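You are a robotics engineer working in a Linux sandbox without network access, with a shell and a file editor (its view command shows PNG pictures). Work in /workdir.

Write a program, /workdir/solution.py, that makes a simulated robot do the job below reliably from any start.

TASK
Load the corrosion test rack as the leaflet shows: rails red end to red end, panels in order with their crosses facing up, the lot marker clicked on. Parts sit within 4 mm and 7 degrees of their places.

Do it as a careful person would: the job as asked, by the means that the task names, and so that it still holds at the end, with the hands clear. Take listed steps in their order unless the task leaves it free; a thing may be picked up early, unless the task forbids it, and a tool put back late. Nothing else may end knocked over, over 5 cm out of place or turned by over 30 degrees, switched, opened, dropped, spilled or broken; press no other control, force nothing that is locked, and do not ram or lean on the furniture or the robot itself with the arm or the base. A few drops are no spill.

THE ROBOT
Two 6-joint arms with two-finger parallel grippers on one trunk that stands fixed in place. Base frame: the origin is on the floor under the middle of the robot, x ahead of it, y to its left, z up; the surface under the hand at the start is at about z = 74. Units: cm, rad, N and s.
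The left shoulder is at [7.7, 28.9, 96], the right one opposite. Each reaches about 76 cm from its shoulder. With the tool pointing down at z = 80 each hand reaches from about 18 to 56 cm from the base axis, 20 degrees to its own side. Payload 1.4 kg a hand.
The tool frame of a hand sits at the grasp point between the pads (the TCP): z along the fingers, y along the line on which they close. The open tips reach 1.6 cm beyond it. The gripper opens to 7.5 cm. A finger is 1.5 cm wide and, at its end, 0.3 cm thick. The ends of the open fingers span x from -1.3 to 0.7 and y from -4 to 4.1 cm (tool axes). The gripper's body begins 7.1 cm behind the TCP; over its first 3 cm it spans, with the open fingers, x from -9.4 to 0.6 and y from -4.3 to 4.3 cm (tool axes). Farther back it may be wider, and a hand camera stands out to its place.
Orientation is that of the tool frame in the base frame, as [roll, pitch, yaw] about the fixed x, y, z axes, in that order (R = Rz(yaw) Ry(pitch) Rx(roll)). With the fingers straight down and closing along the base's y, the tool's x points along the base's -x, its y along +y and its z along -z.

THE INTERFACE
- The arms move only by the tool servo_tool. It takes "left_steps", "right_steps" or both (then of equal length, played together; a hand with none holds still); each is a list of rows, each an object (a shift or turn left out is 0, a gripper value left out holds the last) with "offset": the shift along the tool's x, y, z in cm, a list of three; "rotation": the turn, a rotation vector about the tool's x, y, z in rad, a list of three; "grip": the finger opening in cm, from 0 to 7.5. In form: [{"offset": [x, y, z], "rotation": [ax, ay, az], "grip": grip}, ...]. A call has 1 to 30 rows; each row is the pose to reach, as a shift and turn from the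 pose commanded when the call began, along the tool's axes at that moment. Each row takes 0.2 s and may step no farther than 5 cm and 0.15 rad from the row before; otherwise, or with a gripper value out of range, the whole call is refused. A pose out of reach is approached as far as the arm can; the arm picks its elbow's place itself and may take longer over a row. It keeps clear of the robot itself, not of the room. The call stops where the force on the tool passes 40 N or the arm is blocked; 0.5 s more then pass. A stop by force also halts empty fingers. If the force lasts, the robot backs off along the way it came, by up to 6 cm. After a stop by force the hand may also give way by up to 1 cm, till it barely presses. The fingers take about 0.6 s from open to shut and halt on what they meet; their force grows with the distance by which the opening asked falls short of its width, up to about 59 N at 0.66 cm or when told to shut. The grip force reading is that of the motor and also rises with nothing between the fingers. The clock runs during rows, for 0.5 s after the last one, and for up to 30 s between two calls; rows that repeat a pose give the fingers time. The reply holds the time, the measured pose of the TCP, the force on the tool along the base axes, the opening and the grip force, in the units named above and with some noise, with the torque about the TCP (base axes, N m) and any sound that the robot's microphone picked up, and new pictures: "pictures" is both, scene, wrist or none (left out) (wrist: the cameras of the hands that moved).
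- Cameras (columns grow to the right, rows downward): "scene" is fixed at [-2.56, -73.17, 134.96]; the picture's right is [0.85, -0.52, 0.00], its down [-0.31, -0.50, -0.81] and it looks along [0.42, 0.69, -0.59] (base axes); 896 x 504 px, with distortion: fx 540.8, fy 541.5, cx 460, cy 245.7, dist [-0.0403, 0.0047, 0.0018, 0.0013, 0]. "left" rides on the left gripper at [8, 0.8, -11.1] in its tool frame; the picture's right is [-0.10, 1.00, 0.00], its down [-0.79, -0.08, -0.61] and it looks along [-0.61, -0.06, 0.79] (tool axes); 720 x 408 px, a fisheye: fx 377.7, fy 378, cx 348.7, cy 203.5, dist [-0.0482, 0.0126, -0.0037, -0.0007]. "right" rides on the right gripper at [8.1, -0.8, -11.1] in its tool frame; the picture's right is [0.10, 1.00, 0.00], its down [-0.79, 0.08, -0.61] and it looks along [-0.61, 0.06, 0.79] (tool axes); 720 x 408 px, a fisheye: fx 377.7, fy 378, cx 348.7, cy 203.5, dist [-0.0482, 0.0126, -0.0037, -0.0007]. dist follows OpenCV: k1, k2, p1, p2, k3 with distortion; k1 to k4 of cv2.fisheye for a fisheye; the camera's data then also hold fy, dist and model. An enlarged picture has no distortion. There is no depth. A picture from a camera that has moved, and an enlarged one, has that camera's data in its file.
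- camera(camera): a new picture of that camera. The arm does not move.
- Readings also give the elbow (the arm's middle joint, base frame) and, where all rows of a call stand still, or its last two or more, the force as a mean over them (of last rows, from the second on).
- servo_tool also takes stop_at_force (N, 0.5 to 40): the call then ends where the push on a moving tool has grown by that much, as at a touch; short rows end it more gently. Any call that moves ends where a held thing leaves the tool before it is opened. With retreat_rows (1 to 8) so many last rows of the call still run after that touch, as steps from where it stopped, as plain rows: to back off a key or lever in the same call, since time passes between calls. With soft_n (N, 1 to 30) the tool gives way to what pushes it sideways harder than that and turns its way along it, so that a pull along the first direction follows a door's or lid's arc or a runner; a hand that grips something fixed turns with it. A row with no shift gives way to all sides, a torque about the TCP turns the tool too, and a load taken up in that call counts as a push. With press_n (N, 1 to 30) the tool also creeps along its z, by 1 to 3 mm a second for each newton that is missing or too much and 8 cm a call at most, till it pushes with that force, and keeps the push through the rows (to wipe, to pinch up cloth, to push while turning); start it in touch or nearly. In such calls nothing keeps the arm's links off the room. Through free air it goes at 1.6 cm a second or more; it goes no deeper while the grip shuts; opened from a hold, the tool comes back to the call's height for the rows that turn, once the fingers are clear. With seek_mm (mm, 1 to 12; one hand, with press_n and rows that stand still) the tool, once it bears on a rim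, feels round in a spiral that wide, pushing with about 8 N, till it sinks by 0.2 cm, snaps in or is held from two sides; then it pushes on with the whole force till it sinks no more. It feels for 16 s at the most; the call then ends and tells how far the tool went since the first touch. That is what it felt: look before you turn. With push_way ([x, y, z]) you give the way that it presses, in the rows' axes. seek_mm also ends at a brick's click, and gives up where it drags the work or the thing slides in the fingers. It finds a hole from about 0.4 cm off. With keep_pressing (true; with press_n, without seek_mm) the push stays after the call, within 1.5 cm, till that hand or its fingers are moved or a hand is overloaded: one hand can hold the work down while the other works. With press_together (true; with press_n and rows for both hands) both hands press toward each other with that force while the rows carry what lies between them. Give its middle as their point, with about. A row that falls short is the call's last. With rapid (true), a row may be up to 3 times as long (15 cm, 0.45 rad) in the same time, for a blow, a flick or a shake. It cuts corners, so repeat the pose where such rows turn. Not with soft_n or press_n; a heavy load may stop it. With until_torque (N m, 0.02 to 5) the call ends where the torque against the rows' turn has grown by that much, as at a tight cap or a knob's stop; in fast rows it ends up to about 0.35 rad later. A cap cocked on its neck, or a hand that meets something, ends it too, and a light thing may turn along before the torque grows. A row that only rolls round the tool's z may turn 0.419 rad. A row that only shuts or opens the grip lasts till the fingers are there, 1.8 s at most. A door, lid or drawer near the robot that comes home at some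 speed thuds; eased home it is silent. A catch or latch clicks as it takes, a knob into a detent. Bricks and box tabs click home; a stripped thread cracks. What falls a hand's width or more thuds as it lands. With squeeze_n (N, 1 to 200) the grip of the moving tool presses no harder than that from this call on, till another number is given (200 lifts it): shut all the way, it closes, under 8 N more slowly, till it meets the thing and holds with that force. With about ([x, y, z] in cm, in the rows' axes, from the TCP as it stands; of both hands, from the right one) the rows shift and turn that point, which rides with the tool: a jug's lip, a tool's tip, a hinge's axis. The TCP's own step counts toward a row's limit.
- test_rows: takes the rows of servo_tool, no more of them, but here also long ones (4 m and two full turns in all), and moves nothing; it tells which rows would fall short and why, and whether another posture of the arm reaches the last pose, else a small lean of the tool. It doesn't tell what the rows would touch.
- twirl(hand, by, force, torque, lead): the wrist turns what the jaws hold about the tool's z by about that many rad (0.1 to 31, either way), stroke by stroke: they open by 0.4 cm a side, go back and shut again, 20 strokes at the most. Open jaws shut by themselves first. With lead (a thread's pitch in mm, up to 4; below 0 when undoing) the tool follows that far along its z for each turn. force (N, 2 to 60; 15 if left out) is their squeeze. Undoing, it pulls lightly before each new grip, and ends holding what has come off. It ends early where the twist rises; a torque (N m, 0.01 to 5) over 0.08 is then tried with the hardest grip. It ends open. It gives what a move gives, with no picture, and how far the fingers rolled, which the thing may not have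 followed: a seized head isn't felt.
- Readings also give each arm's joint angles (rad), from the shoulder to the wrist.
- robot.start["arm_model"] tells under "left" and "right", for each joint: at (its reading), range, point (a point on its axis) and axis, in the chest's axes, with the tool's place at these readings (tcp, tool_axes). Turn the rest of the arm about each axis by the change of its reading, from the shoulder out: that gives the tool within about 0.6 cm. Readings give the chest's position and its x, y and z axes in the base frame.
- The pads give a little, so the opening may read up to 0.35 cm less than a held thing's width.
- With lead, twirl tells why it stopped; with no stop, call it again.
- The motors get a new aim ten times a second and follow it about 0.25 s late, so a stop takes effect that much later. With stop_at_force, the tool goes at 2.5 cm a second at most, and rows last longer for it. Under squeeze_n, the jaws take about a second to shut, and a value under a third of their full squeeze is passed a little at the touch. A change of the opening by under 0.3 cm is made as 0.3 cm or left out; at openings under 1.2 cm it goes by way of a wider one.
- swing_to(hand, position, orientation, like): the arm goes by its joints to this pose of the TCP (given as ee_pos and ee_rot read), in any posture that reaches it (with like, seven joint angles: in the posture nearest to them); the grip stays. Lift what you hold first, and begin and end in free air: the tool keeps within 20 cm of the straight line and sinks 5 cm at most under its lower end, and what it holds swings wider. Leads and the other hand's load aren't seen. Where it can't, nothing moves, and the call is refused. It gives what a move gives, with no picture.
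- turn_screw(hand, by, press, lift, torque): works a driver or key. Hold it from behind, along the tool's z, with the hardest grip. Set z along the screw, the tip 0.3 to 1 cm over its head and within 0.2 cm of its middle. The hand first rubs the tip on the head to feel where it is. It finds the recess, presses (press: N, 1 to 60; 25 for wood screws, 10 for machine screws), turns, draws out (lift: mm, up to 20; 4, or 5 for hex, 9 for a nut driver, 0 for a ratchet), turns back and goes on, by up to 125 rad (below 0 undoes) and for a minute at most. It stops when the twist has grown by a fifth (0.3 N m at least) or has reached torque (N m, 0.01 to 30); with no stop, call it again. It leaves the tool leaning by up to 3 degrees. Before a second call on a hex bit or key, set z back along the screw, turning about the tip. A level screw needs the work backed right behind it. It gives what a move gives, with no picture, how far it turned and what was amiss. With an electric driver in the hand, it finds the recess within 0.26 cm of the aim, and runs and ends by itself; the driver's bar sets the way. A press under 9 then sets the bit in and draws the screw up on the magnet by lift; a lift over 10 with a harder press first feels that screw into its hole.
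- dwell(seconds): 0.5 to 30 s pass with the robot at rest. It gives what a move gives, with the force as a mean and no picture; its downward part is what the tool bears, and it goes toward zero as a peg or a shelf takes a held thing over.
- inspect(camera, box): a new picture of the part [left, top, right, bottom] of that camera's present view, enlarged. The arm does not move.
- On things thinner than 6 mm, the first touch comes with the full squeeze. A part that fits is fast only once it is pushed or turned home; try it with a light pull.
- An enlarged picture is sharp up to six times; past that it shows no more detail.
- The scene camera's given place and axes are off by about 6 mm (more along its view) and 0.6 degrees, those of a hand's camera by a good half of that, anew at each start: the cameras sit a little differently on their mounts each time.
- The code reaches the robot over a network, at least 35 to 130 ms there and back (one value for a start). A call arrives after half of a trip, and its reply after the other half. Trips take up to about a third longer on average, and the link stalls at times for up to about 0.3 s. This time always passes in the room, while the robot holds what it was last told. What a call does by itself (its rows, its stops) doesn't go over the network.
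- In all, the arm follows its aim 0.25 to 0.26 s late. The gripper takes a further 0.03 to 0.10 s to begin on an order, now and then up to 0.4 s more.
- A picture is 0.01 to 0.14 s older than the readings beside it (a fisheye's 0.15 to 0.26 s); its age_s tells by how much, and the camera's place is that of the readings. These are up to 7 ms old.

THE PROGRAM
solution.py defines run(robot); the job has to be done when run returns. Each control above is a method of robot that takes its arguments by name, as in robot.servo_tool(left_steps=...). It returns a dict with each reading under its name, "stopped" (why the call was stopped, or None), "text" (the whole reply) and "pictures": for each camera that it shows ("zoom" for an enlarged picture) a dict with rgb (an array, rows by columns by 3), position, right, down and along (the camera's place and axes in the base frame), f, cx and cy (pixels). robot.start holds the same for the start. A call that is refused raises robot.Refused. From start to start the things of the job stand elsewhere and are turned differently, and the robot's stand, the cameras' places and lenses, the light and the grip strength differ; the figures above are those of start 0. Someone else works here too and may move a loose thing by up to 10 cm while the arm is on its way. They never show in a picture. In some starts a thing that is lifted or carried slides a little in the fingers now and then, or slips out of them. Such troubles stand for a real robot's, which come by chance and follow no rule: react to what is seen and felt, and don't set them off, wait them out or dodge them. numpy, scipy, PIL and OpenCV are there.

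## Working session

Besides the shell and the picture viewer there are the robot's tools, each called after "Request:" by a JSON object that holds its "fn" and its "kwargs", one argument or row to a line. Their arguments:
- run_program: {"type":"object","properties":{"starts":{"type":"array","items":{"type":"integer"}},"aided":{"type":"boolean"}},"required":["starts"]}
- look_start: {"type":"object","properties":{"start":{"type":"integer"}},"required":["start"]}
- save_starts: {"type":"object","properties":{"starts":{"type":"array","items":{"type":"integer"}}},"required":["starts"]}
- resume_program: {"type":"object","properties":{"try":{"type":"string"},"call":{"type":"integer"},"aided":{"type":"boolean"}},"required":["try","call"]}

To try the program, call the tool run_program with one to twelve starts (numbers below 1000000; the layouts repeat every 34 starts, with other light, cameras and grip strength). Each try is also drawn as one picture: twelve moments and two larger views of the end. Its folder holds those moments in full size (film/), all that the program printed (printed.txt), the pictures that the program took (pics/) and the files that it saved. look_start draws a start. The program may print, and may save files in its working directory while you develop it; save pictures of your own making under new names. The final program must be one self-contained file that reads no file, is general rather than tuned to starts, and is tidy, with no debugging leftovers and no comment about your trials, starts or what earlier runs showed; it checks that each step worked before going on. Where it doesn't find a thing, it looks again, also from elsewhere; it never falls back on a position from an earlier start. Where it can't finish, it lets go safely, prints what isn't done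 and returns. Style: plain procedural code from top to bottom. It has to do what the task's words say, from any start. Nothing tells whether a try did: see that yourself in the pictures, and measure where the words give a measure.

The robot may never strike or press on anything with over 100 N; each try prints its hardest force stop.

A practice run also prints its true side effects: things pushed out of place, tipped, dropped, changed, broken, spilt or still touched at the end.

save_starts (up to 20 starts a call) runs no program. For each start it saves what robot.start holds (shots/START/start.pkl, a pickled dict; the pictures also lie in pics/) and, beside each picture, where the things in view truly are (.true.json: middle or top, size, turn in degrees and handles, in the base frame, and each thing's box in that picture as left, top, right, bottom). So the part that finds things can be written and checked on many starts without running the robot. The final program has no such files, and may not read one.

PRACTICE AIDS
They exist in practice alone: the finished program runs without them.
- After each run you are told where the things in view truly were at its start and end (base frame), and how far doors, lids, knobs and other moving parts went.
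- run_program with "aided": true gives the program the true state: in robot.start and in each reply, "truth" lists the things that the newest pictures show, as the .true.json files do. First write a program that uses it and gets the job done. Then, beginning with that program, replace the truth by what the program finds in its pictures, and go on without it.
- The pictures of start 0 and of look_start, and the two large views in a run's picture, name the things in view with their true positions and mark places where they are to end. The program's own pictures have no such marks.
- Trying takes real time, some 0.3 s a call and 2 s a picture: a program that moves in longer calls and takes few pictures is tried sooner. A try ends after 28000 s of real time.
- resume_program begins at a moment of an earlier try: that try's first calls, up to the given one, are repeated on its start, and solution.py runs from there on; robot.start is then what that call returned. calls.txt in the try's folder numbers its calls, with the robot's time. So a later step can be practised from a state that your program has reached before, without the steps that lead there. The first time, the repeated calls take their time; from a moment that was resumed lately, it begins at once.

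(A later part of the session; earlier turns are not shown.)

Request:
{"fn": "run_program", "kwargs": {
  "starts": [1,3,4,5,7,11,14,15,22,23,26,29]
}}

```text
start 1: the simulator could not run this start; take another

start 3: the simulator could not run this start; take another

start 4: the program ran to its end; ended at 926 s after 558 calls; force stops 7, the hardest at 43 N; side effects: none; picture: runs/016_start4/film.png
truly, at the start (base frame, cm): panel rack base middle [36.7, -19.0, 77.4], turned -90.0 degrees; slotted rail middle [27.2, -19.0, 76.7], turned -90.0 degrees; slotted rail middle [46.2, -19.0, 76.7], turned 90.0 degrees; zinc plated test panel middle [37.8, -46.0, 78.9], turned -180.0 degrees; copper plated test panel middle [44.6, 0.0, 78.9], turned 0.0 degrees; black oxide test panel middle [44.8, -38.0, 78.9], turned -180.0 degrees; blue painted test panel middle [37.6, 8.0, 78.9], turned -180.0 degrees; yellow painted test panel middle [30.8, -38.0, 78.9], turned 0.0 degrees; green painted test panel middle [30.6, 0.0, 78.9], turned -180.0 degrees; lot marker middle [25.0, -45.2, 76.1], turned 155.0 degrees; corrosion test kit board middle [34.7, -19.0, 75.3], turned -90.0 degrees; red banana plug middle [45.2, 19.5, 74.6], turned -90.0 degrees; red banana plug middle [45.2, 23.5, 74.6], turned -90.0 degrees; leaflet middle [65.3, -17.3, 87.3], turned -82.0 degrees; yellow banana plug middle [45.2, 28.0, 74.6], turned -90.0 degrees; yellow banana plug middle [45.2, 32.0, 74.6], turned -90.0 degrees
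truly, at the end (base frame, cm): panel rack base middle [36.4, -19.2, 77.4], turned -91.0 degrees; slotted rail middle [34.9, -19.2, 78.2], turned -91.0 degrees; slotted rail middle [37.9, -19.2, 78.2], turned -91.0 degrees; zinc plated test panel middle [36.6, -11.0, 81.5], turned -91.0 degrees; copper plated test panel middle [36.4, -13.9, 81.5], turned -91.0 degrees; black oxide test panel middle [36.5, -16.8, 81.5], turned -91.0 degrees; blue painted test panel middle [36.4, -19.7, 81.5], turned -91.0 degrees; yellow painted test panel middle [36.2, -22.6, 81.5], turned -91.0 degrees; green painted test panel middle [36.1, -25.5, 81.5], turned -91.0 degrees; lot marker middle [36.1, -30.6, 79.9], turned -95.0 degrees; black banana plug middle [45.2, -57.5, 74.6], turned -90.0 degrees; black banana plug middle [45.2, -61.5, 74.6], turned -90.0 degrees; green banana plug middle [45.2, -66.0, 74.6], turned -90.0 degrees; green banana plug middle [45.2, -70.0, 74.6], turned -90.0 degrees; yellow banana plug middle [45.2, 32.0, 74.6], turned -90.0 degrees; yellow banana plug middle [45.2, 28.0, 74.6], turned -90.0 degrees
setback None the green does not sit right
setback marker the marker did not click
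setback marker the marker did not click
setback marker the marker did not click
setback marker the marker did not click
setback marker the marker did not click
setback marker the marker did not click
setback marker the marker did not click
setback marker the marker did not click
Stopped: the marker did not click. Not done: marker.

start 5: the program did not end by itself; ended at 21 s after 14 calls; force stops 0; side effects: none; picture: runs/016_start5/film.png
truly, at the start (base frame, cm): panel rack base middle [42.2, -8.7, 77.4], turned -89.0 degrees; slotted rail middle [35.6, -10.8, 76.7], turned 95.0 degrees; slotted rail middle [51.7, -8.4, 76.7], turned 91.0 degrees; zinc plated test panel middle [43.9, -35.6, 78.9], turned -179.0 degrees; copper plated test panel middle [49.8, 10.5, 78.9], turned 1.0 degrees; black oxide test panel middle [50.7, -27.5, 78.9], turned -179.0 degrees; blue painted test panel middle [42.6, 18.4, 78.9], turned -179.0 degrees; yellow painted test panel middle [36.7, -27.8, 78.9], turned 1.0 degrees; green painted test panel middle [35.8, 10.2, 78.9], turned -179.0 degrees; lot marker middle [29.5, -34.6, 76.1], turned -53.0 degrees; corrosion test kit board middle [40.2, -8.7, 75.3], turned -89.0 degrees; red banana plug middle [50.2, 29.5, 74.6], turned -90.0 degrees; red banana plug middle [50.2, 33.5, 74.6], turned -90.0 degrees; yellow banana plug middle [50.2, 38.0, 74.6], turned -90.0 degrees; leaflet middle [71.7, -14.6, 87.3], turned -91.0 degrees; yellow banana plug middle [50.2, 42.0, 74.6], turned -90.0 degrees
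truly, at the end (base frame, cm): panel rack base middle [42.2, -8.7, 77.4], turned -89.0 degrees; slotted rail middle [35.6, -10.8, 76.7], turned 95.0 degrees; slotted rail middle [51.7, -8.4, 76.7], turned 91.0 degrees; zinc plated test panel middle [43.9, -35.6, 78.9], turned -179.0 degrees; copper plated test panel middle [49.8, 10.5, 78.9], turned 1.0 degrees; black oxide test panel middle [50.7, -27.5, 78.9], turned -179.0 degrees; blue painted test panel middle [42.6, 18.4, 78.9], turned -179.0 degrees; yellow painted test panel middle [36.7, -27.8, 78.9], turned 1.0 degrees; green painted test panel middle [35.8, 10.2, 78.9], turned -179.0 degrees; lot marker middle [29.5, -34.6, 76.1], turned -53.0 degrees; yellow banana plug middle [50.2, 42.0, 74.6], turned -90.0 degrees; yellow banana plug middle [50.2, 38.0, 74.6], turned -90.0 degrees; red banana plug middle [50.2, 33.5, 74.6], turned -90.0 degrees

start 7: the program ran to its end; ended at 121 s after 18 calls; force stops 0; side effects: none; picture: runs/016_start7/film.png
truly, at the start (base frame, cm): panel rack base middle [39.8, -24.0, 77.4], turned -92.0 degrees; slotted rail middle [27.9, -18.7, 76.7], turned -91.0 degrees; slotted rail middle [49.8, -18.9, 76.7], turned 91.0 degrees; zinc plated test panel middle [37.9, -45.9, 78.9], turned 179.0 degrees; copper plated test panel middle [45.8, -0.1, 78.9], turned -1.0 degrees; black oxide test panel middle [45.1, -38.1, 78.9], turned 179.0 degrees; blue painted test panel middle [39.0, 8.1, 78.9], turned 179.0 degrees; yellow painted test panel middle [31.1, -37.8, 78.9], turned -1.0 degrees; green painted test panel middle [31.8, 0.2, 78.9], turned 179.0 degrees; lot marker middle [24.4, -45.7, 76.1], turned -124.0 degrees; corrosion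 test kit board middle [35.4, -18.9, 75.3], turned -91.0 degrees; red banana plug middle [45.2, 19.5, 74.6], turned -90.0 degrees; red banana plug middle [45.2, 23.5, 74.6], turned -90.0 degrees; leaflet middle [65.4, -9.8, 87.3], turned -94.0 degrees; yellow banana plug middle [45.2, 28.0, 74.6], turned -90.0 degrees; black banana plug middle [45.2, -57.5, 74.6], turned -90.0 degrees
truly, at the end (base frame, cm): panel rack base middle [39.8, -24.0, 77.4], turned -92.0 degrees; slotted rail middle [27.9, -18.7, 76.7], turned -91.0 degrees; slotted rail middle [49.8, -18.9, 76.7], turned 91.0 degrees; zinc plated test panel middle [37.9, -45.9, 78.9], turned 179.0 degrees; copper plated test panel middle [45.8, -0.1, 78.9], turned -1.0 degrees; black oxide test panel middle [45.1, -38.1, 78.9], turned 179.0 degrees; blue painted test panel middle [39.0, 8.1, 78.9], turned 179.0 degrees; yellow painted test panel middle [31.1, -37.8, 78.9], turned -1.0 degrees; green painted test panel middle [31.8, 0.2, 78.9], turned 179.0 degrees; lot marker middle [24.4, -45.7, 76.1], turned -124.0 degrees; black banana plug middle [45.2, -57.5, 74.6], turned -90.0 degrees; black banana plug middle [45.2, -61.5, 74.6], turned -90.0 degrees; green banana plug middle [45.2, -66.0, 74.6], turned -90.0 degrees; green banana plug middle [45.2, -70.0, 74.6], turned -90.0 degrees
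Stopped: the right hand stopped on its way: None. Not done: first rail, second rail, zinc, copper, black, blue, yellow, green, marker.
The right hand is not back at its side: the right hand stopped on its way: None.

start 11: the program did not end by itself; ended at 19 s after 14 calls; force stops 0; side effects: none; picture: runs/016_start11/film.png
truly, at the start (base frame, cm): panel rack base middle [28.5, -12.3, 77.4], turned -100.0 degrees; slotted rail middle [35.7, -19.3, 76.7], turned -91.0 degrees; slotted rail middle [54.7, -19.5, 76.7], turned 89.0 degrees; zinc plated test panel middle [45.9, -46.4, 78.9], turned 179.0 degrees; copper plated test panel middle [53.4, -0.5, 78.9], turned -1.0 degrees; black oxide test panel middle [52.9, -38.5, 78.9], turned 179.0 degrees; blue painted test panel middle [46.5, 7.6, 78.9], turned 179.0 degrees; yellow painted test panel middle [38.9, -38.3, 78.9], turned -1.0 degrees; green painted test panel middle [39.4, -0.4, 78.9], turned 179.0 degrees; lot marker middle [32.7, -48.7, 76.1], turned -155.0 degrees; corrosion test kit board middle [43.2, -19.4, 75.3], turned -91.0 degrees; red banana plug middle [55.2, 19.5, 74.6], turned -90.0 degrees; red banana plug middle [55.2, 23.5, 74.6], turned -90.0 degrees; yellow banana plug middle [55.2, 28.0, 74.6], turned -90.0 degrees; yellow banana plug middle [55.2, 32.0, 74.6], turned -90.0 degrees; leaflet middle [74.0, -27.2, 87.3], turned -82.0 degrees
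truly, at the end (base frame, cm): panel rack base middle [28.5, -12.3, 77.4], turned -100.0 degrees; slotted rail middle [35.7, -19.3, 76.7], turned -91.0 degrees; slotted rail middle [54.7, -19.5, 76.7], turned 89.0 degrees; zinc plated test panel middle [45.9, -46.4, 78.9], turned 179.0 degrees; copper plated test panel middle [53.4, -0.5, 78.9], turned -1.0 degrees; black oxide test panel middle [52.9, -38.5, 78.9], turned 179.0 degrees; blue painted test panel middle [46.5, 7.6, 78.9], turned 179.0 degrees; yellow painted test panel middle [38.9, -38.3, 78.9], turned -1.0 degrees; green painted test panel middle [39.4, -0.4, 78.9], turned 179.0 degrees; lot marker middle [32.7, -48.7, 76.1], turned -155.0 degrees; black banana plug middle [55.2, -57.5, 74.6], turned -90.0 degrees; black banana plug middle [55.2, -61.5, 74.6], turned -90.0 degrees

start 14: the program ran to its end; ended at 843 s after 538 calls; force stops 0; side effects: none; picture: runs/016_start14/film.png
truly, at the start (base frame, cm): panel rack base middle [46.5, -14.0, 77.4], turned -90.0 degrees; slotted rail middle [37.0, -14.0, 76.7], turned -90.0 degrees; slotted rail middle [56.0, -14.0, 76.7], turned 90.0 degrees; zinc plated test panel middle [47.5, -41.0, 78.9], turned 180.0 degrees; copper plated test panel middle [54.5, 5.0, 78.9], turned 0.0 degrees; black oxide test panel middle [54.5, -33.0, 78.9], turned 180.0 degrees; blue painted test panel middle [47.5, 13.0, 78.9], turned 180.0 degrees; yellow painted test panel middle [40.5, -33.0, 78.9], turned 0.0 degrees; green painted test panel middle [40.5, 5.0, 78.9], turned 180.0 degrees; lot marker middle [37.8, -44.7, 76.1], turned -10.0 degrees; corrosion test kit board middle [44.5, -14.0, 75.3], turned -90.0 degrees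; red banana plug middle [55.2, 24.5, 74.6], turned -90.0 degrees; red banana plug middle [55.2, 28.5, 74.6], turned -90.0 degrees
truly, at the end (base frame, cm): panel rack base middle [46.4, -14.1, 77.4], turned -90.0 degrees; slotted rail middle [47.9, -14.1, 78.2], turned -90.0 degrees; slotted rail middle [44.9, -14.1, 78.2], turned -90.0 degrees; zinc plated test panel middle [46.5, -5.9, 81.5], turned -90.0 degrees; copper plated test panel middle [46.6, -8.8, 81.5], turned -90.0 degrees; black oxide test panel middle [46.5, -11.7, 81.5], turned -90.0 degrees; blue painted test panel middle [46.5, -14.6, 81.5], turned -90.0 degrees; yellow painted test panel middle [46.4, -17.5, 81.5], turned -90.0 degrees; green painted test panel middle [46.3, -20.4, 81.5], turned -90.0 degrees; lot marker middle [33.4, -26.5, 76.5], turned 123.0 degrees
setback marker the marker or the base has shifted
setback marker the marker did not go in
setback marker the marker did not go in
setback marker the marker did not go in
setback marker the marker did not go in
setback marker the marker did not go in
setback marker the marker did not go in
setback marker the marker did not go in
Stopped: the marker did not go in. Not done: marker.

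start 15: the program ran to its end; ended at 748 s after 440 calls; force stops 0; side effects: none; picture: runs/016_start15/film.png
truly, at the start (base frame, cm): panel rack base middle [47.1, -22.8, 77.4], turned -90.0 degrees; slotted rail middle [35.0, -19.8, 76.7], turned 96.0 degrees; slotted rail middle [61.0, -23.2, 76.7], turned 87.0 degrees; zinc plated test panel middle [48.0, -49.8, 78.9], turned 180.0 degrees; copper plated test panel middle [55.1, -3.8, 78.9], turned 0.0 degrees; black oxide test panel middle [55.0, -41.8, 78.9], turned 180.0 degrees; blue painted test panel middle [48.2, 4.2, 78.9], turned 180.0 degrees; yellow painted test panel middle [41.0, -41.8, 78.9], turned 0.0 degrees; green painted test panel middle [41.1, -3.8, 78.9], turned 180.0 degrees; lot marker middle [39.0, -55.0, 76.1], turned 59.0 degrees; corrosion test kit board middle [45.1, -22.8, 75.3], turned -90.0 degrees; yellow banana plug middle [55.2, 27.0, 74.6], turned -90.0 degrees; yellow banana plug middle [55.2, 23.0, 74.6], turned -90.0 degrees; red banana plug middle [55.2, 18.5, 74.6], turned -90.0 degrees; red banana plug middle [55.2, 14.5, 74.6], turned -90.0 degrees
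truly, at the end (base frame, cm): panel rack base middle [47.1, -22.8, 77.4], turned -90.0 degrees; slotted rail middle [45.6, -22.8, 78.2], turned -90.0 degrees; slotted rail middle [48.6, -22.9, 78.2], turned -90.0 degrees; zinc plated test panel middle [47.1, -14.6, 81.5], turned -90.0 degrees; copper plated test panel middle [47.2, -17.5, 81.5], turned -90.0 degrees; black oxide test panel middle [47.2, -20.4, 81.5], turned -90.0 degrees; blue painted test panel middle [47.1, -23.3, 81.5], turned -90.0 degrees; yellow painted test panel middle [47.1, -26.2, 81.5], turned -90.0 degrees; green painted test panel middle [47.0, -29.1, 81.5], turned -90.0 degrees; lot marker middle [47.1, -34.2, 79.9], turned -95.0 degrees; black banana plug middle [55.2, -62.5, 74.6], turned -90.0 degrees; black banana plug middle [55.2, -66.5, 74.6], turned -90.0 degrees
setback first rail no clear way for the right hand
setback first rail no clear way for the right hand
setback first rail no clear way for the right hand
setback first rail no clear way for the right hand
setback first rail no clear way for the right hand
setback marker the marker did not go in

start 22: the program ran to its end; ended at 706 s after 398 calls; force stops 0; side effects: none; picture: runs/016_start22/film.png
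truly, at the start (base frame, cm): panel rack base middle [41.8, -3.2, 77.4], turned -90.0 degrees; slotted rail middle [34.8, -6.5, 76.7], turned -84.0 degrees; slotted rail middle [54.5, -4.8, 76.7], turned -92.0 degrees; zinc plated test panel middle [42.9, -30.2, 78.9], turned -180.0 degrees; copper plated test panel middle [49.6, 15.9, 78.9], turned 0.0 degrees; black oxide test panel middle [49.9, -22.1, 78.9], turned -180.0 degrees; blue painted test panel middle [42.6, 23.8, 78.9], turned -180.0 degrees; yellow painted test panel middle [35.9, -22.2, 78.9], turned 0.0 degrees; green painted test panel middle [35.6, 15.8, 78.9], turned -180.0 degrees; lot marker middle [24.3, -4.9, 76.1], turned 124.0 degrees; corrosion test kit board middle [39.8, -3.2, 75.3], turned -90.0 degrees; red banana plug middle [50.2, 34.5, 74.6], turned -90.0 degrees; red banana plug middle [50.2, 38.5, 74.6], turned -90.0 degrees; leaflet middle [70.5, -10.4, 87.3], turned -85.0 degrees; yellow banana plug middle [50.2, 43.0, 74.6], turned -90.0 degrees; black banana plug middle [50.2, -42.5, 74.6], turned -90.0 degrees
truly, at the end (base frame, cm): panel rack base middle [41.9, -3.2, 77.4], turned -90.0 degrees; slotted rail middle [40.4, -3.3, 78.2], turned -90.0 degrees; slotted rail middle [43.4, -3.3, 78.2], turned -90.0 degrees; zinc plated test panel middle [41.8, 5.0, 81.5], turned -90.0 degrees; copper plated test panel middle [41.8, 2.1, 81.5], turned -90.0 degrees; black oxide test panel middle [42.0, -0.8, 81.5], turned -90.0 degrees; blue painted test panel middle [41.9, -3.7, 81.5], turned -90.0 degrees; yellow painted test panel middle [42.0, -6.6, 81.5], turned -90.0 degrees; green painted test panel middle [42.1, -9.5, 81.5], turned -90.0 degrees; lot marker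 middle [41.9, -14.6, 79.9], turned -79.0 degrees; yellow banana plug middle [50.2, 47.0, 74.6], turned -90.0 degrees; yellow banana plug middle [50.2, 43.0, 74.6], turned -90.0 degrees; red banana plug middle [50.2, 38.5, 74.6], turned -90.0 degrees; red banana plug middle [50.2, 34.5, 74.6], turned -90.0 degrees

start 23: the program ran to its end; ended at 750 s after 427 calls; force stops 0; side effects: none; picture: runs/016_start23/film.png
truly, at the start (base frame, cm): panel rack base middle [28.0, -4.8, 76.9], turned 92.0 degrees; slotted rail middle [37.1, -8.4, 76.7], turned -90.0 degrees; slotted rail middle [56.1, -8.3, 76.7], turned 90.0 degrees; zinc plated test panel middle [47.7, -35.3, 78.9], turned -180.0 degrees; copper plated test panel middle [54.5, 10.7, 78.9], turned 0.0 degrees; black oxide test panel middle [54.7, -27.3, 78.9], turned -180.0 degrees; blue painted test panel middle [47.5, 18.7, 78.9], turned -180.0 degrees; yellow painted test panel middle [40.7, -27.4, 78.9], turned 0.0 degrees; green painted test panel middle [40.5, 10.6, 78.9], turned -180.0 degrees; lot marker middle [33.3, -35.8, 76.1], turned -150.0 degrees; red banana plug middle [55.2, 29.5, 74.6], turned -90.0 degrees; red banana plug middle [55.2, 33.5, 74.6], turned -90.0 degrees; yellow banana plug middle [55.2, 38.0, 74.6], turned -90.0 degrees; black banana plug middle [55.2, -47.5, 74.6], turned -90.0 degrees; black banana plug middle [55.2, -51.5, 74.6], turned -90.0 degrees; yellow banana plug middle [55.2, 42.0, 74.6], turned -90.0 degrees
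truly, at the end (base frame, cm): panel rack base middle [31.6, -2.9, 77.4], turned 90.0 degrees; slotted rail middle [30.1, -2.9, 78.2], turned 90.0 degrees; slotted rail middle [33.1, -2.9, 78.2], turned 90.0 degrees; zinc plated test panel middle [31.7, -11.1, 81.5], turned 90.0 degrees; copper plated test panel middle [31.6, -8.2, 81.5], turned 90.0 degrees; black oxide test panel middle [31.6, -5.3, 81.5], turned 90.0 degrees; blue painted test panel middle [31.6, -2.4, 81.5], turned 90.0 degrees; yellow painted test panel middle [31.7, 0.5, 81.5], turned 90.0 degrees; green painted test panel middle [31.8, 3.4, 81.5], turned 90.0 degrees; lot marker middle [31.6, 8.5, 79.9], turned 88.0 degrees; green banana plug middle [55.2, -56.0, 74.6], turned -90.0 degrees; black banana plug middle [55.2, -51.5, 74.6], turned -90.0 degrees; green banana plug middle [55.2, -60.0, 74.6], turned -90.0 degrees; black banana plug middle [55.2, -47.5, 74.6], turned -90.0 degrees
setback copper the blue is not where it was

start 26: the program ran to its end; ended at 323 s after 181 calls; force stops 0; side effects: none; picture: runs/016_start26/film.png
truly, at the start (base frame, cm): panel rack base middle [36.5, -9.0, 77.4], turned -90.0 degrees; slotted rail middle [27.0, -9.0, 76.7], turned -90.0 degrees; slotted rail middle [46.0, -9.0, 76.7], turned 90.0 degrees; zinc plated test panel middle [37.5, -36.0, 78.9], turned 180.0 degrees; copper plated test panel middle [44.5, 10.0, 78.9], turned 0.0 degrees; black oxide test panel middle [44.5, -28.0, 78.9], turned 180.0 degrees; blue painted test panel middle [37.5, 18.0, 78.9], turned 180.0 degrees; yellow painted test panel middle [30.5, -28.0, 78.9], turned 0.0 degrees; green painted test panel middle [30.5, 10.0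, 78.9], turned 180.0 degrees; lot marker middle [20.4, -10.7, 76.1], turned 76.0 degrees; corrosion test kit board middle [34.5, -9.0, 75.3], turned -90.0 degrees; red banana plug middle [45.2, 29.5, 74.6], turned -90.0 degrees; red banana plug middle [45.2, 33.5, 74.6], turned -90.0 degrees; yellow banana plug middle [45.2, 38.0, 74.6], turned -90.0 degrees; yellow banana plug middle [45.2, 42.0, 74.6], turned -90.0 degrees; red test lead middle [60.6, 31.5, 74.3]
truly, at the end (base frame, cm): panel rack base middle [36.5, -9.0, 77.4], turned -90.0 degrees; slotted rail middle [27.0, -9.0, 76.7], turned -90.0 degrees; slotted rail middle [37.9, -9.0, 78.2], turned -90.0 degrees; zinc plated test panel middle [37.5, -36.0, 78.9], turned 180.0 degrees; copper plated test panel middle [44.5, 10.0, 78.9], turned 0.0 degrees; black oxide test panel middle [44.5, -28.0, 78.9], turned 180.0 degrees; blue painted test panel middle [37.5, 18.0, 78.9], turned 180.0 degrees; yellow painted test panel middle [30.5, -28.0, 78.9], turned 0.0 degrees; green painted test panel middle [30.5, 10.0, 78.9], turned 180.0 degrees; lot marker middle [20.5, -10.6, 76.1], turned 27.0 degrees; yellow banana plug middle [45.2, 42.0, 74.6], turned -90.0 degrees; yellow banana plug middle [45.2, 38.0, 74.6], turned -90.0 degrees; red banana plug middle [45.2, 33.5, 74.6], turned -90.0 degrees; red banana plug middle [45.2, 29.5, 74.6], turned -90.0 degrees
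setback second rail the fingers missed the second rail
setback second rail the second rail lies otherwise than thought
setback second rail the fingers missed the second rail
setback second rail the fingers missed the second rail
setback second rail the fingers missed the second rail
setback second rail the fingers missed the second rail
setback second rail the fingers missed the second rail
setback second rail the second rail is not where it was
Stopped: the second rail is not where it was. Not done: second rail, zinc, copper, black, blue, yellow, green, marker.

start 29: the program ran to its end; ended at 799 s after 426 calls; force stops 0; side effects: none; picture: runs/016_start29/film.png
truly, at the start (base frame, cm): panel rack base middle [41.5, -9.0, 77.4], turned -90.0 degrees; slotted rail middle [32.0, -9.0, 76.7], turned -90.0 degrees; slotted rail middle [58.6, -10.3, 74.4], turned 98.0 degrees; zinc plated test panel middle [42.5, -36.0, 78.9], turned 180.0 degrees; copper plated test panel middle [49.5, 10.0, 78.9], turned 0.0 degrees; black oxide test panel middle [49.5, -28.0, 78.9], turned 180.0 degrees; blue painted test panel middle [42.5, 18.0, 78.9], turned 180.0 degrees; yellow painted test panel middle [35.5, -28.0, 78.9], turned 0.0 degrees; green painted test panel middle [35.5, 10.0, 78.9], turned 180.0 degrees; lot marker middle [27.7, -39.2, 76.1], turned 73.0 degrees; corrosion test kit board middle [39.5, -9.0, 75.3], turned -90.0 degrees; red banana plug middle [50.2, 29.5, 74.6], turned -90.0 degrees; red banana plug middle [50.2, 33.5, 74.6], turned -90.0 degrees; yellow banana plug middle [50.2, 38.0, 74.6], turned -90.0 degrees; yellow banana plug middle [50.2, 42.0, 74.6], turned -90.0 degrees; leaflet middle [72.4, -16.0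, 87.3], turned -89.0 degrees
truly, at the end (base frame, cm): panel rack base middle [41.6, -8.9, 77.4], turned -90.0 degrees; slotted rail middle [43.2, -8.9, 78.2], turned -90.0 degrees; slotted rail middle [40.1, -8.9, 78.2], turned -90.0 degrees; zinc plated test panel middle [41.6, -0.7, 81.5], turned -90.0 degrees; copper plated test panel middle [41.6, -3.6, 81.5], turned -90.0 degrees; black oxide test panel middle [41.6, -6.5, 81.5], turned -90.0 degrees; blue painted test panel middle [41.7, -9.4, 81.5], turned -90.0 degrees; yellow painted test panel middle [41.8, -12.3, 81.5], turned -90.0 degrees; green painted test panel middle [41.6, -15.2, 81.5], turned -90.0 degrees; lot marker middle [41.7, -20.3, 79.9], turned -131.0 degrees; yellow banana plug middle [50.2, 42.0, 74.6], turned -90.0 degrees; yellow banana plug middle [50.2, 38.0, 74.6], turned -90.0 degrees; red banana plug middle [50.2, 33.5, 74.6], turned -90.0 degrees; red banana plug middle [50.2, 29.5, 74.6], turned -90.0 degrees
setback first rail the first rail did not go in
```

```bash
cd /workdir && ls runs | tail -12; for s in 5 11; do echo == $s; tail -12 runs/016_start$s/printed.txt | cut -c1-200; tail -5 runs/016_start$s/log.txt | cut -c1-200; done; echo == 7; tail -20 runs/016_start7/log.txt | cut -c1-220; cat runs/016_start7/calls.txt | cut -c1-200
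```

```text
016_start1
016_start11
016_start14
016_start15
016_start22
016_start23
016_start26
016_start29
016_start3
016_start4
016_start5
016_start7
== 5
  19.9    guess base 0.72 [ 41.51 -12.01  75.21] [-0. -0.  1.] edges 0.31 colours 0.88
  19.9    guess base 0.6 [ 42.59 -12.42  75.19] [-0.  0.  1.] edges 0.22 colours 0.77
  19.9    guess first rail 0.89 [ 36.3  -11.83  75.18] [0. 0. 1.] edges 0.82 colours 0.89
  19.9    guess first rail 0.79 [52.51 -9.3  75.2 ] [-0.  0.  1.] edges 0.79 colours 0.95
  19.9    guess first rail 0.65 [ 36.29 -11.8   75.19] [0. 0. 1.] edges 0.8 colours 0.87
== 11
  18.0    guess first rail 0.61 [ 37.18 -18.85  75.21] [0. 0. 1.] edges 0.83 colours 0.73
  18.0    guess first rail 0.59 [ 54.87 -19.35  75.6 ] [ 1.    0.01 -0.  ] edges 0.47 colours 0.61
  18.0    guess second rail 0.61 [ 37.18 -18.85  75.21] [0. 0. 1.] edges 0.83 colours 0.73
  18.0    guess second rail 0.51 [ 20.61 -24.77  74.4 ] [ 0.99  0.1  -0.  ] edges 0.26 colours 0.43
  18.0    guess second rail 0.48 [ 19.84 -23.39  74.4 ] [-0.88  0.47  0.  ] edges 0.38 colours 0.45
== 7
  62.5    marks yellow [None, None, None, None]
  62.5    marks yellow [None, None, None, None]
  62.5  zoom scene 0.78 [ 0.07 -0.21 -0.03]
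  62.5  snap 5 zoom scene cpu 114.01 wall 65.7
  62.5   match yellow edges 0.81 0.82 90 colours 0.56 50 [-0.01 -0.01  0.    0.    0.01 -0.1 ]
  62.5    marks yellow [None, None, None, None]
 117.6   servo right 11 F [ 0.9 -3.1  1.8] op 7.47 lag [ 0.01 -2.69  2.91  3.82  5.62 -9.96] TEXT right hand out of reach, approached as far as the arm can: row 9 (row 9: the arm would meet the robot's body; short by 1.8
 120.8   servo right 11 F [-2.5  3.6 -1.4] op 7.47 lag [-1.93 -2.32  1.91  3.45  4.88 -8.92]
 120.8 THING board [ 38.74 -19.53  75.6 ] [ 0.   0.  -1.4] False 0.0
 120.8 THING leaflet [ 64.82 -10.35  87.34] [ 0.19  0.   -3.12] False 0.0
 120.8 THING zinc [ 38.84 -46.54  78.95] [  0.     0.   178.61] True [ 2.  0. -1.  0.]
 120.8 THING copper [46.96 -0.73 78.95] [ 0.   0.  -1.4] True [ 0. -3.  0. -3.]
 120.8 THING black [ 46.03 -38.72  78.95] [  0.     0.   178.61] True [ 2.    0.   -0.53  0.  ]
 120.8 THING blue [40.16  7.44 78.95] [  0.     0.   178.61] True [ 4.    0.   -1.86  0.  ]
 120.8 THING yellow [ 32.03 -38.38  78.95] [ 0.    0.01 -1.5 ] False [0. 0. 0. 0.]
 120.8 THING green [32.97 -0.39 78.95] [ 0.   0.  -1.4] False 0.0
 120.8 THING base [ 40.8  -25.16  77.35] [  0.03   0.11 -91.96] False 0.0
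 120.8 THING first rail [ 50.95 -19.51  77.01] [ 0.05 -0.03 91.13] False 0.0
 120.8 THING second rail [ 28.98 -19.32  77.01] [  0.01   0.01 -91.31] False 0.0
 120.8 THING marker [ 25.33 -46.05  76.11] [ 125.4     4.04 -125.41] False 0.0
1 1.6 s servo_tool
2 1.8 s camera
3 26.4 s servo_tool
4 26.5 s camera
5 28.2 s servo_tool
6 28.4 s camera
7 30.1 s servo_tool
8 30.3 s camera
9 39.4 s servo_tool
10 45.3 s servo_tool
11 62.5 s servo_tool
12 81.0 s camera
13 81.2 s inspect
14 82.7 s inspect
15 84.2 s inspect
16 114.3 s inspect
17 117.6 s servo_tool
18 120.8 s servo_tool
```

```bash
cd /workdir && cat src/30_arm.py src/40_motion.py
```

```text
# ---------------------------------------------------------------- arm geometry and clearance

SIDE = {'left': 1.0, 'right': -1.0}
LOWEST = np.array([-2.583, -1.535, 0.035, -1.535, 0.035, -2.059])
HIGHEST = np.array([3.019, 2.059, 3.054, 1.535, 3.106, 2.059])
SHOULDER_OUT, UPPER_ARM, FOREARM, ELBOW_BEND, WRIST, TOOL_LENGTH, TOOL_OFFSET = 2.0, 26.4, 25.22, 0.2404, 7.39, 16.65, 4.4


def arm_axis(hand):
    return np.array([6.0, 30.0 * SIDE[hand], 96.0])


def in_plane(azimuth, angle):
    """The direction at an angle from upright, in the plane of an arm."""
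    return np.stack([np.sin(angle) * np.cos(azimuth), np.sin(angle) * np.sin(azimuth), np.cos(angle)], -1)


def forward(hand, joints):
    """The tool's pose, the places of shoulder, elbow, wrist and hub, and the axis of the hub."""
    q, side = np.moveaxis(np.asarray(joints, float), -1, 0), SIDE[hand]
    azimuth, pitch = -side * q[0], q[1] + q[2] + q[3]
    shoulder = arm_axis(hand) + SHOULDER_OUT * in_plane(azimuth, 0 * pitch + np.pi / 2)
    elbow = shoulder + UPPER_ARM * in_plane(azimuth, q[1])
    wrist = elbow + FOREARM * in_plane(azimuth, q[1] + q[2] - ELBOW_BEND)
    along, inward = in_plane(azimuth, pitch), in_plane(azimuth, pitch + np.pi / 2)
    across, hub = np.cross(along, inward), wrist + WRIST * along
    swing, roll = (side * (q[4] - np.pi / 2))[..., None], (-side * q[5])[..., None]
    z = np.cos(swing) * along + np.sin(swing) * across
    x = np.cos(roll) * inward + np.sin(roll) * np.cross(z, inward)
    pose = np.zeros(pitch.shape + (4, 4))
    pose[..., :3, :] = np.stack([x, np.cross(z, x), z, hub + TOOL_LENGTH * z + TOOL_OFFSET * x], -1)
    pose[..., 3, 3] = 1
    return pose, (shoulder, elbow, wrist, hub, inward)


def solve(hand, pose):
    """The joint angles for a tool pose, and the room left to the nearest limit (below 0: out of reach)."""
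    side, x, z = SIDE[hand], pose[..., :3, 0], pose[..., :3, 2]
    hub = pose[..., :3, 3] - TOOL_LENGTH * z - TOOL_OFFSET * x - arm_axis(hand)
    azimuth = np.arctan2(hub[..., 1], hub[..., 0])
    outward = in_plane(azimuth, 0 * azimuth + np.pi / 2)
    swing = np.arcsin(np.clip((z * np.cross(Z, outward)).sum(-1), -1, 1))
    pitch = np.arctan2((z * outward).sum(-1), z[..., 2]) % (2 * np.pi)
    out = np.hypot(hub[..., 0], hub[..., 1]) - SHOULDER_OUT - WRIST * np.sin(pitch)
    up = hub[..., 2] - WRIST * np.cos(pitch)
    span = np.hypot(out, up)
    bend = np.arccos(np.clip((span ** 2 - UPPER_ARM ** 2 - FOREARM ** 2) / (2 * UPPER_ARM * FOREARM), -1, 1))
    lift = np.arctan2(out, up) - np.arctan2(FOREARM * np.sin(bend), UPPER_ARM + FOREARM * np.cos(bend))
    inward = in_plane(azimuth, pitch + np.pi / 2)
    roll = np.arctan2((x * np.cross(z, inward)).sum(-1), (x * inward).sum(-1))
    elbow = bend + ELBOW_BEND
    joints = np.stack([-side * azimuth, lift, elbow, pitch - lift - elbow, np.pi / 2 + side * swing, -side * roll], -1)
    return joints, np.minimum(np.minimum(joints - LOWEST, HIGHEST - joints).min(-1), 0.1 * (UPPER_ARM + FOREARM - span))


def hand_balls(opening):
    """Balls (x, y, z, radius) that cover a hand, with more margin the farther they are from the tips."""
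    def make():
        balls, z, cuts = [], FINGER[0][0] - 0.17, np.array(FINGER[::-1]).T
        while z > -7:
            x0, x1, y0, y1 = (np.interp(z, cuts[0], row) for row in cuts[1:])
            r = (y1 - y0) / 2
            for x in np.linspace(x0 + r, x1 - r, min(4, int((x1 - x0) / (2 * r)) + 1)):
                balls += [(x, s * (opening / 2 + y0 + r), z, 1.1 * r + 0.02) for s in (-1, 1)]
            z -= max(2.2 * r, 0.5)
        balls += [(x, y, -8.4, 2.1) for x in np.linspace(-8, -0.8, 4) for y in np.linspace(-3.6, 3.6, 4)]
        balls += [(-8.6, y, -7, 1.6) for y in np.linspace(-3.6, 3.6, 6)]
        balls += [(-TOOL_OFFSET, 0, z, 3.7) for z in (-12, -15, -18)]
        return np.array(balls + [(8.8, 0, -12.1, 2.8), (5, 0, -12.8, 1.8), (1.5, 0, -13, 2)])
    return cached(('hand', round(opening, 1)), make)


def part_balls(kind, hold):
    """Balls that cover a part, in the frame that holds it."""
    if kind == 'rail':
        balls = [(x, 0, z, 0.45) for x in np.linspace(-9.6, 9.6, 13) for z in (0.4, 2.6)]
    elif kind == 'panel':
        balls = [(0, y, z, 0.25) for y in np.linspace(-2.35, 2.35, 4) for z in np.linspace(0.15, 7.35, 6)]
    elif kind == 'base':
        balls = [(x, y, z, 0.8) for x in np.linspace(-11.7, 11.7, 13) for y in (-2.5, 2.5) for z in (0.8, 2.6)]
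    else:
        balls = [(0, 0, z, 1.0) for z in (-0.5, 0.5)]
    balls = np.array(balls)
    return np.column_stack([apply(hold, balls[:, :3]), balls[:, 3]])


def arm_balls(hand, joints, balls):
    """The given balls of a hand and those of its arm, in the base frame."""
    tool, (shoulder, elbow, wrist, hub, inward) = forward(hand, joints)
    links = [(shoulder + (elbow - shoulder) * t, 6) for t in (0.5, 0.75, 1)]
    links += [(elbow + (wrist - elbow) * t, 5) for t in (0.25, 0.5, 0.75, 1)]
    links += [(hub - 5 * inward, 4.2), ((hub + wrist) / 2 - 4 * inward, 4.2)]
    centres = np.concatenate([apply(tool, balls[:, :3]), np.stack([centre for centre, _ in links], -2)], -2)
    return centres.astype(np.float32), np.concatenate([balls[:, 3], [r for _, r in links]]).astype(np.float32)


BOXES = {
    'board': [(-16, 16, -35, 35, -2, 0)] + [(x - 0.7, x + 0.7, y - 3.1, y + 3.1, 0, 1.42) for x, y in PANEL_HOLDERS]
    + [(x - 0.88, x + 0.88, -10.5, 10.5, 0, 0.72) for x in RAIL_HOLDERS],
    'base': [(-12.5, 12.5, -3.3, 3.3, 0, RACK_FLOOR), (11, 11.8, -0.4, 0.4, 0, 4.4),
             (-12.5, -9.2, -3.3, 3.3, 0, RACK_TOP), (9.2, 12.5, -3.3, 3.3, 0, RACK_TOP),
             (-12.5, 12.5, -3.3, -2.78, 0, RACK_TOP), (-12.5, 12.5, 2.78, 3.3, 0, RACK_TOP)],
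    'rail': [(-10, 10, -0.4, 0.4, 0, 3)],
    'panel': [(-0.15, 0.15, -2.5, 2.5, 0, 7.5)],
    'marker': [(-0.9, 0.9, -0.9, 0.9, -1.3, 1.3)],
}


def boxes_of(kind, pose):
    """Boxes that cover a thing, each as a pose and half sizes."""
    if kind == 'leaflet':
        return [(pose @ frame(turn=0.504 * Y) @ frame((5, 0, 15)), np.array([5.2, 21.5, 15.8]))]
    spans = np.array(BOXES[kind], float).reshape(-1, 3, 2)
    return [(pose @ frame(span.mean(1)), np.ptp(span, axis=1) / 2) for span in spans]


def obstacles(skip=()):
    boxes = [(frame((0, 0, TABLE_Z - 50)), np.array([200, 200, 50])),
             (frame((4.6, 0, 83)), np.array([12.8, 44, 3.6])), (frame((-5, 0, 130)), np.array([4, 4, 45]))]
    for name, thing in THINGS.items():
        if name not in skip and not thing['hand']:
            boxes += boxes_of(thing['kind'], thing['pose'])
    return boxes + STATE.get('last seen', [])


def box_gaps(centres, radii, boxes, far=4.0):
    """For each set of balls, the gap to the nearest box, up to a limit."""
    gaps = np.full(centres.shape[:-2], far)
    low, high = centres.reshape(-1, 3).min(0) - far - radii.max(), centres.reshape(-1, 3).max(0) + far + radii.max()
    for pose, half in boxes:
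        reach = np.abs(pose[:3, :3]) @ half
        if (pose[:3, 3] + reach > low).all() and (pose[:3, 3] - reach < high).all():
            pose = pose.astype(np.float32)
            out = np.abs((centres - pose[:3, 3]) @ pose[:3, :3]) - half.astype(np.float32)
            inside = np.minimum(np.maximum(np.maximum(out[..., 0], out[..., 1]), out[..., 2]), 0)
            np.maximum(out, 0, out=out)
            gaps = np.minimum(gaps, (np.sqrt(np.einsum('...i,...i', out, out)) + inside - radii).min(-1))
    return gaps


def ball_gaps(one, other):
    """The gap between two sets of balls, each given as centres and radii; the first may be a stack."""
    a, b = one[0] - other[0][0], other[0] - other[0][0]
    squares = (a * a).sum(-1)[..., None] + (b * b).sum(-1) - 2 * a @ b.T
    return ((np.sqrt(np.maximum(squares, 0)) - other[1]).min(-1) - one[1]).min(-1)


# ---------------------------------------------------------------- moving the arms
# The readings are some millimetres and degrees off the true pose. Every picture from a hand tells
# that error at one pose, and a linear model (joint offsets, sag, a skewed tool) carries it to others.

FIX_WEIGHTS = np.array([10, 10, 10, 250, 250, 250])


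class Stuck(Exception):
    """A step that cannot be done as planned."""


def note(reply):
    for hand, arm in ARMS.items():
        if hand + '_ee_pos' in reply:
            arm['read'] = frame(reply[hand + '_ee_pos'], Rotation.from_euler('xyz', reply[hand + '_ee_rot']).as_rotvec())
            arm['opening'], arm['force'] = reply[hand + '_opening'], np.array(reply[hand + '_wrist_force'])
    STATE['clicked'] = STATE.get('clicked') or any(word in str(reply.get('heard')) for word in ('snap', 'click'))
    carry_along()
    return reply


def error_terms(hand, read):
    _, (shoulder, elbow, wrist, hub, inward) = forward(hand, solve(hand, read)[0])
    across, z = unit(np.cross(Z, shoulder - arm_axis(hand))), read[..., :3, 2]
    axes = np.stack([0 * z + Z, across, across, across, inward, z], -2)
    points = np.stack([0 * z + arm_axis(hand), shoulder, elbow, wrist, hub, hub], -2)
    by_joint = np.swapaxes(np.concatenate([np.cross(axes, read[..., None, :3, 3] - points), axes], -1), -1, -2)
    torque = sum(np.cross(axes, place[..., None, :] - points)[..., 2] * mass * (np.arange(6) < last)
                 for place, mass, last in ((elbow, 0.5, 2), (wrist, 1.0, 3), (hub + 8 * z, 0.7, 5)))
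    in_tool, in_room = np.zeros_like(by_joint), 0 * by_joint + np.diag([0.7, 0.7, 0.3, 0.004, 0.004, 0.01])
    in_tool[..., :3, :3], in_tool[..., 3:, 3:] = 0.1 * read[..., :3, :3], 0.03 * read[..., :3, :3]
    return np.concatenate([0.03 * by_joint, (by_joint * torque[..., None, :])[..., 1:5] / [3000, 2000, 400, 300], in_tool, in_room], -1)


def reading_error(hand, read):
    arm = ARMS[hand]
    distance, angle = apart(arm['fix'], read)
    return error_terms(hand, read) @ arm['model'] + arm['rest'] * np.exp(-(distance / 15) ** 2 - (angle / 0.6) ** 2)[..., None]


def reading_doubt(hand):
    """The covariance of the error that is still left in the hand's pose."""
    terms = error_terms(hand, ARMS[hand]['read'])
    return terms @ inv(ARMS[hand]['normal']) @ terms.T + np.diag(1.5 / FIX_WEIGHTS) ** 2


def learn_error(hand, true, weight=1.0):
    arm = ARMS[hand]
    terms, error = error_terms(hand, arm['read']), change_of(arm['read'], true)
    distance, angle = apart(arm['fix'], arm['read'])
    weights = (FIX_WEIGHTS * weight * (0.3 if distance < 3 and angle < 0.1 else 1.0)) ** 2
    arm['normal'] += terms.T * weights @ terms
    arm['sum'] += terms.T * weights @ error
    arm['model'] = np.linalg.solve(arm['normal'], arm['sum'])
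    arm['fix'], arm['rest'] = arm['read'], error - terms @ arm['model']
    carry_along()


def tool_pose(hand):
    return moved(ARMS[hand]['read'], reading_error(hand, ARMS[hand]['read']))


def reading_for(hand, true):
    read = true
    for _ in range(3 if true.ndim == 2 else 1):
        read = moved(true, -reading_error(hand, read))
    return read


def carry_along():
    for thing in THINGS.values():
        if thing['hand']:
            thing['pose'] = tool_pose(thing['hand']) @ thing['hold']
        elif thing['seated']:
            thing['pose'] = THINGS['base']['pose'] @ thing['seat'] if 'base' in THINGS else np.eye(4)


def load_of(hand):
    return next((name for name, thing in THINGS.items() if thing['hand'] == hand), None)


def middle_of(thing):
    return apply(thing['pose'], [thing['shape']['points'].mean(0)])[0]


def lose(name, complaint='the %s is not where it was'):
    """Forgets a thing that is not where it should be; the search for it begins there."""
    lost = STATE['lost'] = THINGS.pop(name)
    group = [lost] + [thing for thing in THINGS.values() if thing['seated'] and name == 'base']
    STATE['last seen'] = [box for thing in group if not thing['hand'] for box in boxes_of(thing['kind'], thing['pose'])]
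    carry_along()
    raise Stuck(complaint % name)


def is_empty(hand, width):
    return ARMS[hand]['opening'] < max(width - 0.45, 0.1)


def follow(hand, path, share=0.1, **options):
    """Plays a list of poses, given as readings, and keeps track of the pose that is commanded.

    The given share of the arm's lag at the end is made up for in the moves that follow."""
    arm, load = ARMS[hand], load_of(hand)
    for first in range(0, len(path), 28):
        part = np.array(path[first:first + 28])
        rows = [dict(offset=step[:3, 3].tolist(), rotation=turn_of(step).tolist()) for step in inv(arm['order']) @ part]
        reply = note(STATE['robot'].servo_tool(**{hand + '_steps': rows + rows[-1:]}, **options))
        log('  servo', hand, len(rows), 'F', arm['force'], 'op', arm['opening'], 'lag', change_of(part[-1], arm['read']) * [1, 1, 1, 57, 57, 57], reply=reply)  #DBG
        if reply['stopped']:
            passed = np.array([pose for a, b in zip([arm['order'], *part], part) for pose in line(a, b, 0.05)])
            distances, angles = apart(passed, arm['read'])
            nearest = (distances + 10 * angles).argmin()
            arm['order'] = passed[nearest] if distances[nearest] < 0.6 and angles[nearest] < 0.03 else arm['read']
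        else:
            arm['order'] = moved(part[-1], share * (first + 28 >= len(path)) * change_of(part[-1], arm['read']))
        if load and is_empty(hand, THINGS[load]['width']):
            lose(load)
        if reply['stopped']:
            break
    return reply


def line(start, goal, step=1.5):
    change = change_of(start, goal)
    count = int(max(1, np.ceil(norm(change[:3]) / step), np.ceil(norm(change[3:]) / min(0.08, step / 10))))
    return [moved(start, change * (k + 1) / count) for k in range(count)]


def move_line(hand, goal, step=1.5, **options):
    return follow(hand, line(ARMS[hand]['order'], reading_for(hand, goal), step), **options)


def feel_along(hand, goals, slack=0.45):
    """Goes through poses in short steps; gives up, and says so, where something holds the tool back."""
    for start, goal in zip([tool_pose(hand), *goals], goals):
        for pose in line(start, goal, 0.6):
            stopped = move_line(hand, pose, 0.25, share=0, stop_at_force=35)['stopped']
            if stopped or apart(tool_pose(hand), pose)[0] > slack:
                return False
    return True


def set_grip(hand, opening, rows=2, **options):
    steps = [dict(grip=float(np.clip(opening, 0, 7.5)))] * rows
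    reply = note(STATE['robot'].servo_tool(**{hand + '_steps': steps}, **options))
    log('grip', hand, opening, reply['stopped'], 'op', ARMS[hand]['opening'], 'F', ARMS[hand]['force'], reply[hand + '_gripper_force'], reply=reply)  #DBG
    return reply


def carried_balls(hand):
    name, balls = load_of(hand), hand_balls(ARMS[hand]['opening'])
    return np.vstack([balls, part_balls(THINGS[name]['kind'], THINGS[name]['hold'])]) if name else balls


def free_space(hand, joints):
    """The gap between an arm, with its load, and all else, for a stack of joint angles."""
    other = OTHER[hand]
    own = arm_balls(hand, joints, carried_balls(hand))
    others = arm_balls(other, solve(other, tool_pose(other))[0], carried_balls(other))
    gaps = box_gaps(*own, obstacles())
    near = (norm(own[0] - others[0][0], axis=-1).min(-1) < 30) | (ball_gaps(own, (others[0][-9:], others[1][-9:])) < 5)
    if near.any():
        gaps[near] = np.minimum(gaps[near], ball_gaps((own[0][near], own[1]), others))
    hub = forward(hand, joints)[1][3] - arm_axis(hand)
    return np.minimum(gaps, (hub * in_plane(-SIDE[hand] * joints[..., 0], 0 * joints[..., 0] + np.pi / 2)).sum(-1) - 10)


def between(hand, here, there, spacing):
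    """Joint angles on the line from here to there, so close that no part of the hand moves farther than the spacing."""
    poses = forward(hand, np.linspace(here, there, 9))[0]
    distances, angles = apart(poses[:-1], poses[1:])
    return np.linspace(here, there, 2 + int(8.4 * np.maximum(distances, 27 * angles).max() / spacing))[1:]


def route(hand, start, goal):
    """Joint angles to pass through on a clear way from start to goal, or None. Where need be it rises at both ends."""
    ends = np.array([start, goal])
    end_gaps, end_poses = free_space(hand, ends), forward(hand, ends)[0]

    def clear(joints, margin):
        distances = norm(forward(hand, joints)[0][..., None, :3, 3] - end_poses[:, :3, 3], axis=-1)
        return (free_space(hand, joints) >= np.minimum((end_gaps - 0.25 + 0.1 * distances).min(-1), margin)).all(-1)

    if clear(between(hand, start, goal, 1.2), 3.5):
        return ends
    for noise, margin in ((0.03, 3.5), (0.15, 3.5), (0.3, 3.5), (0.15, 2), (0.3, 2), (0.5, 2), (0.5, 2), (0.7, 2)):
        lifts = RANDOM.uniform(0, 10, (40, 2, 1)) * (Z + RANDOM.normal(size=(40, 2, 3)) * noise)
        lifted, room = solve(hand, shifted(end_poses, lifts))
        lifted = np.where(room[..., None] > 0.03, lifted, ends)
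        vias = lifted[:, :1] + np.diff(lifted, axis=1) * np.sort(RANDOM.uniform(0, 1, (40, 2, 1)), 1)
        vias += noise * ((RANDOM.normal(size=(40, 1, 6)) + 0.4 * RANDOM.normal(size=(40, 2, 6))) * [0.5, 1, 1, 1, 0.7, 0.7] - [0, 0.7, 0, 0, 0, 0])
        vias = np.clip(vias, LOWEST + [0.1, 0.1, 0.4, 0.1, 0.3, 0.1], HIGHEST - 0.1)
        ways = np.concatenate([np.tile(start, (40, 1, 1)), lifted[:, :1], vias, lifted[:, 1:], np.tile(goal, (40, 1, 1))], 1)
        ways = ways[clear(np.linspace(ways[:, :-1], ways[:, 1:], 5, False, axis=2).reshape(40, -1, 6), margin)]
        for way in ways[np.argsort(norm(np.diff(ways, axis=1), axis=-1).sum(1))][:8]:
            if clear(np.vstack([between(hand, here, there, 1.2) for here, there in zip(way, way[1:])]), margin):
                return way
    return None


def travel(hand, goal):
    """Takes the tool to a pose through free air."""
    start, (end, room) = solve(hand, tool_pose(hand))[0], solve(hand, goal)
    corners = route(hand, start, end) if room > -0.02 else None
    if corners is None:
        raise Stuck('no clear way for the %s hand' % hand)
    ends = np.array([solve(hand, ARMS[hand]['order'])[0], solve(hand, reading_for(hand, goal))[0]])
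    corners = corners + np.linspace(ends[0] - start, ends[1] - end, len(corners))
    corners[1:] = np.clip(corners[1:], LOWEST + [0.02, 0.02, 0.3, 0.02, 0.02, 0.02], HIGHEST - 0.02)
    path = []
    for here, there in zip(corners, corners[1:]):
        path += list(forward(hand, np.vstack([between(hand, here, there, 3.5), there]))[0])
    reply = follow(hand, path)
    if apart(ARMS[hand]['read'], path[-1])[0] > 2.5:
        raise Stuck('the %s hand stopped on its way: %s' % (hand, reply['stopped']))
```

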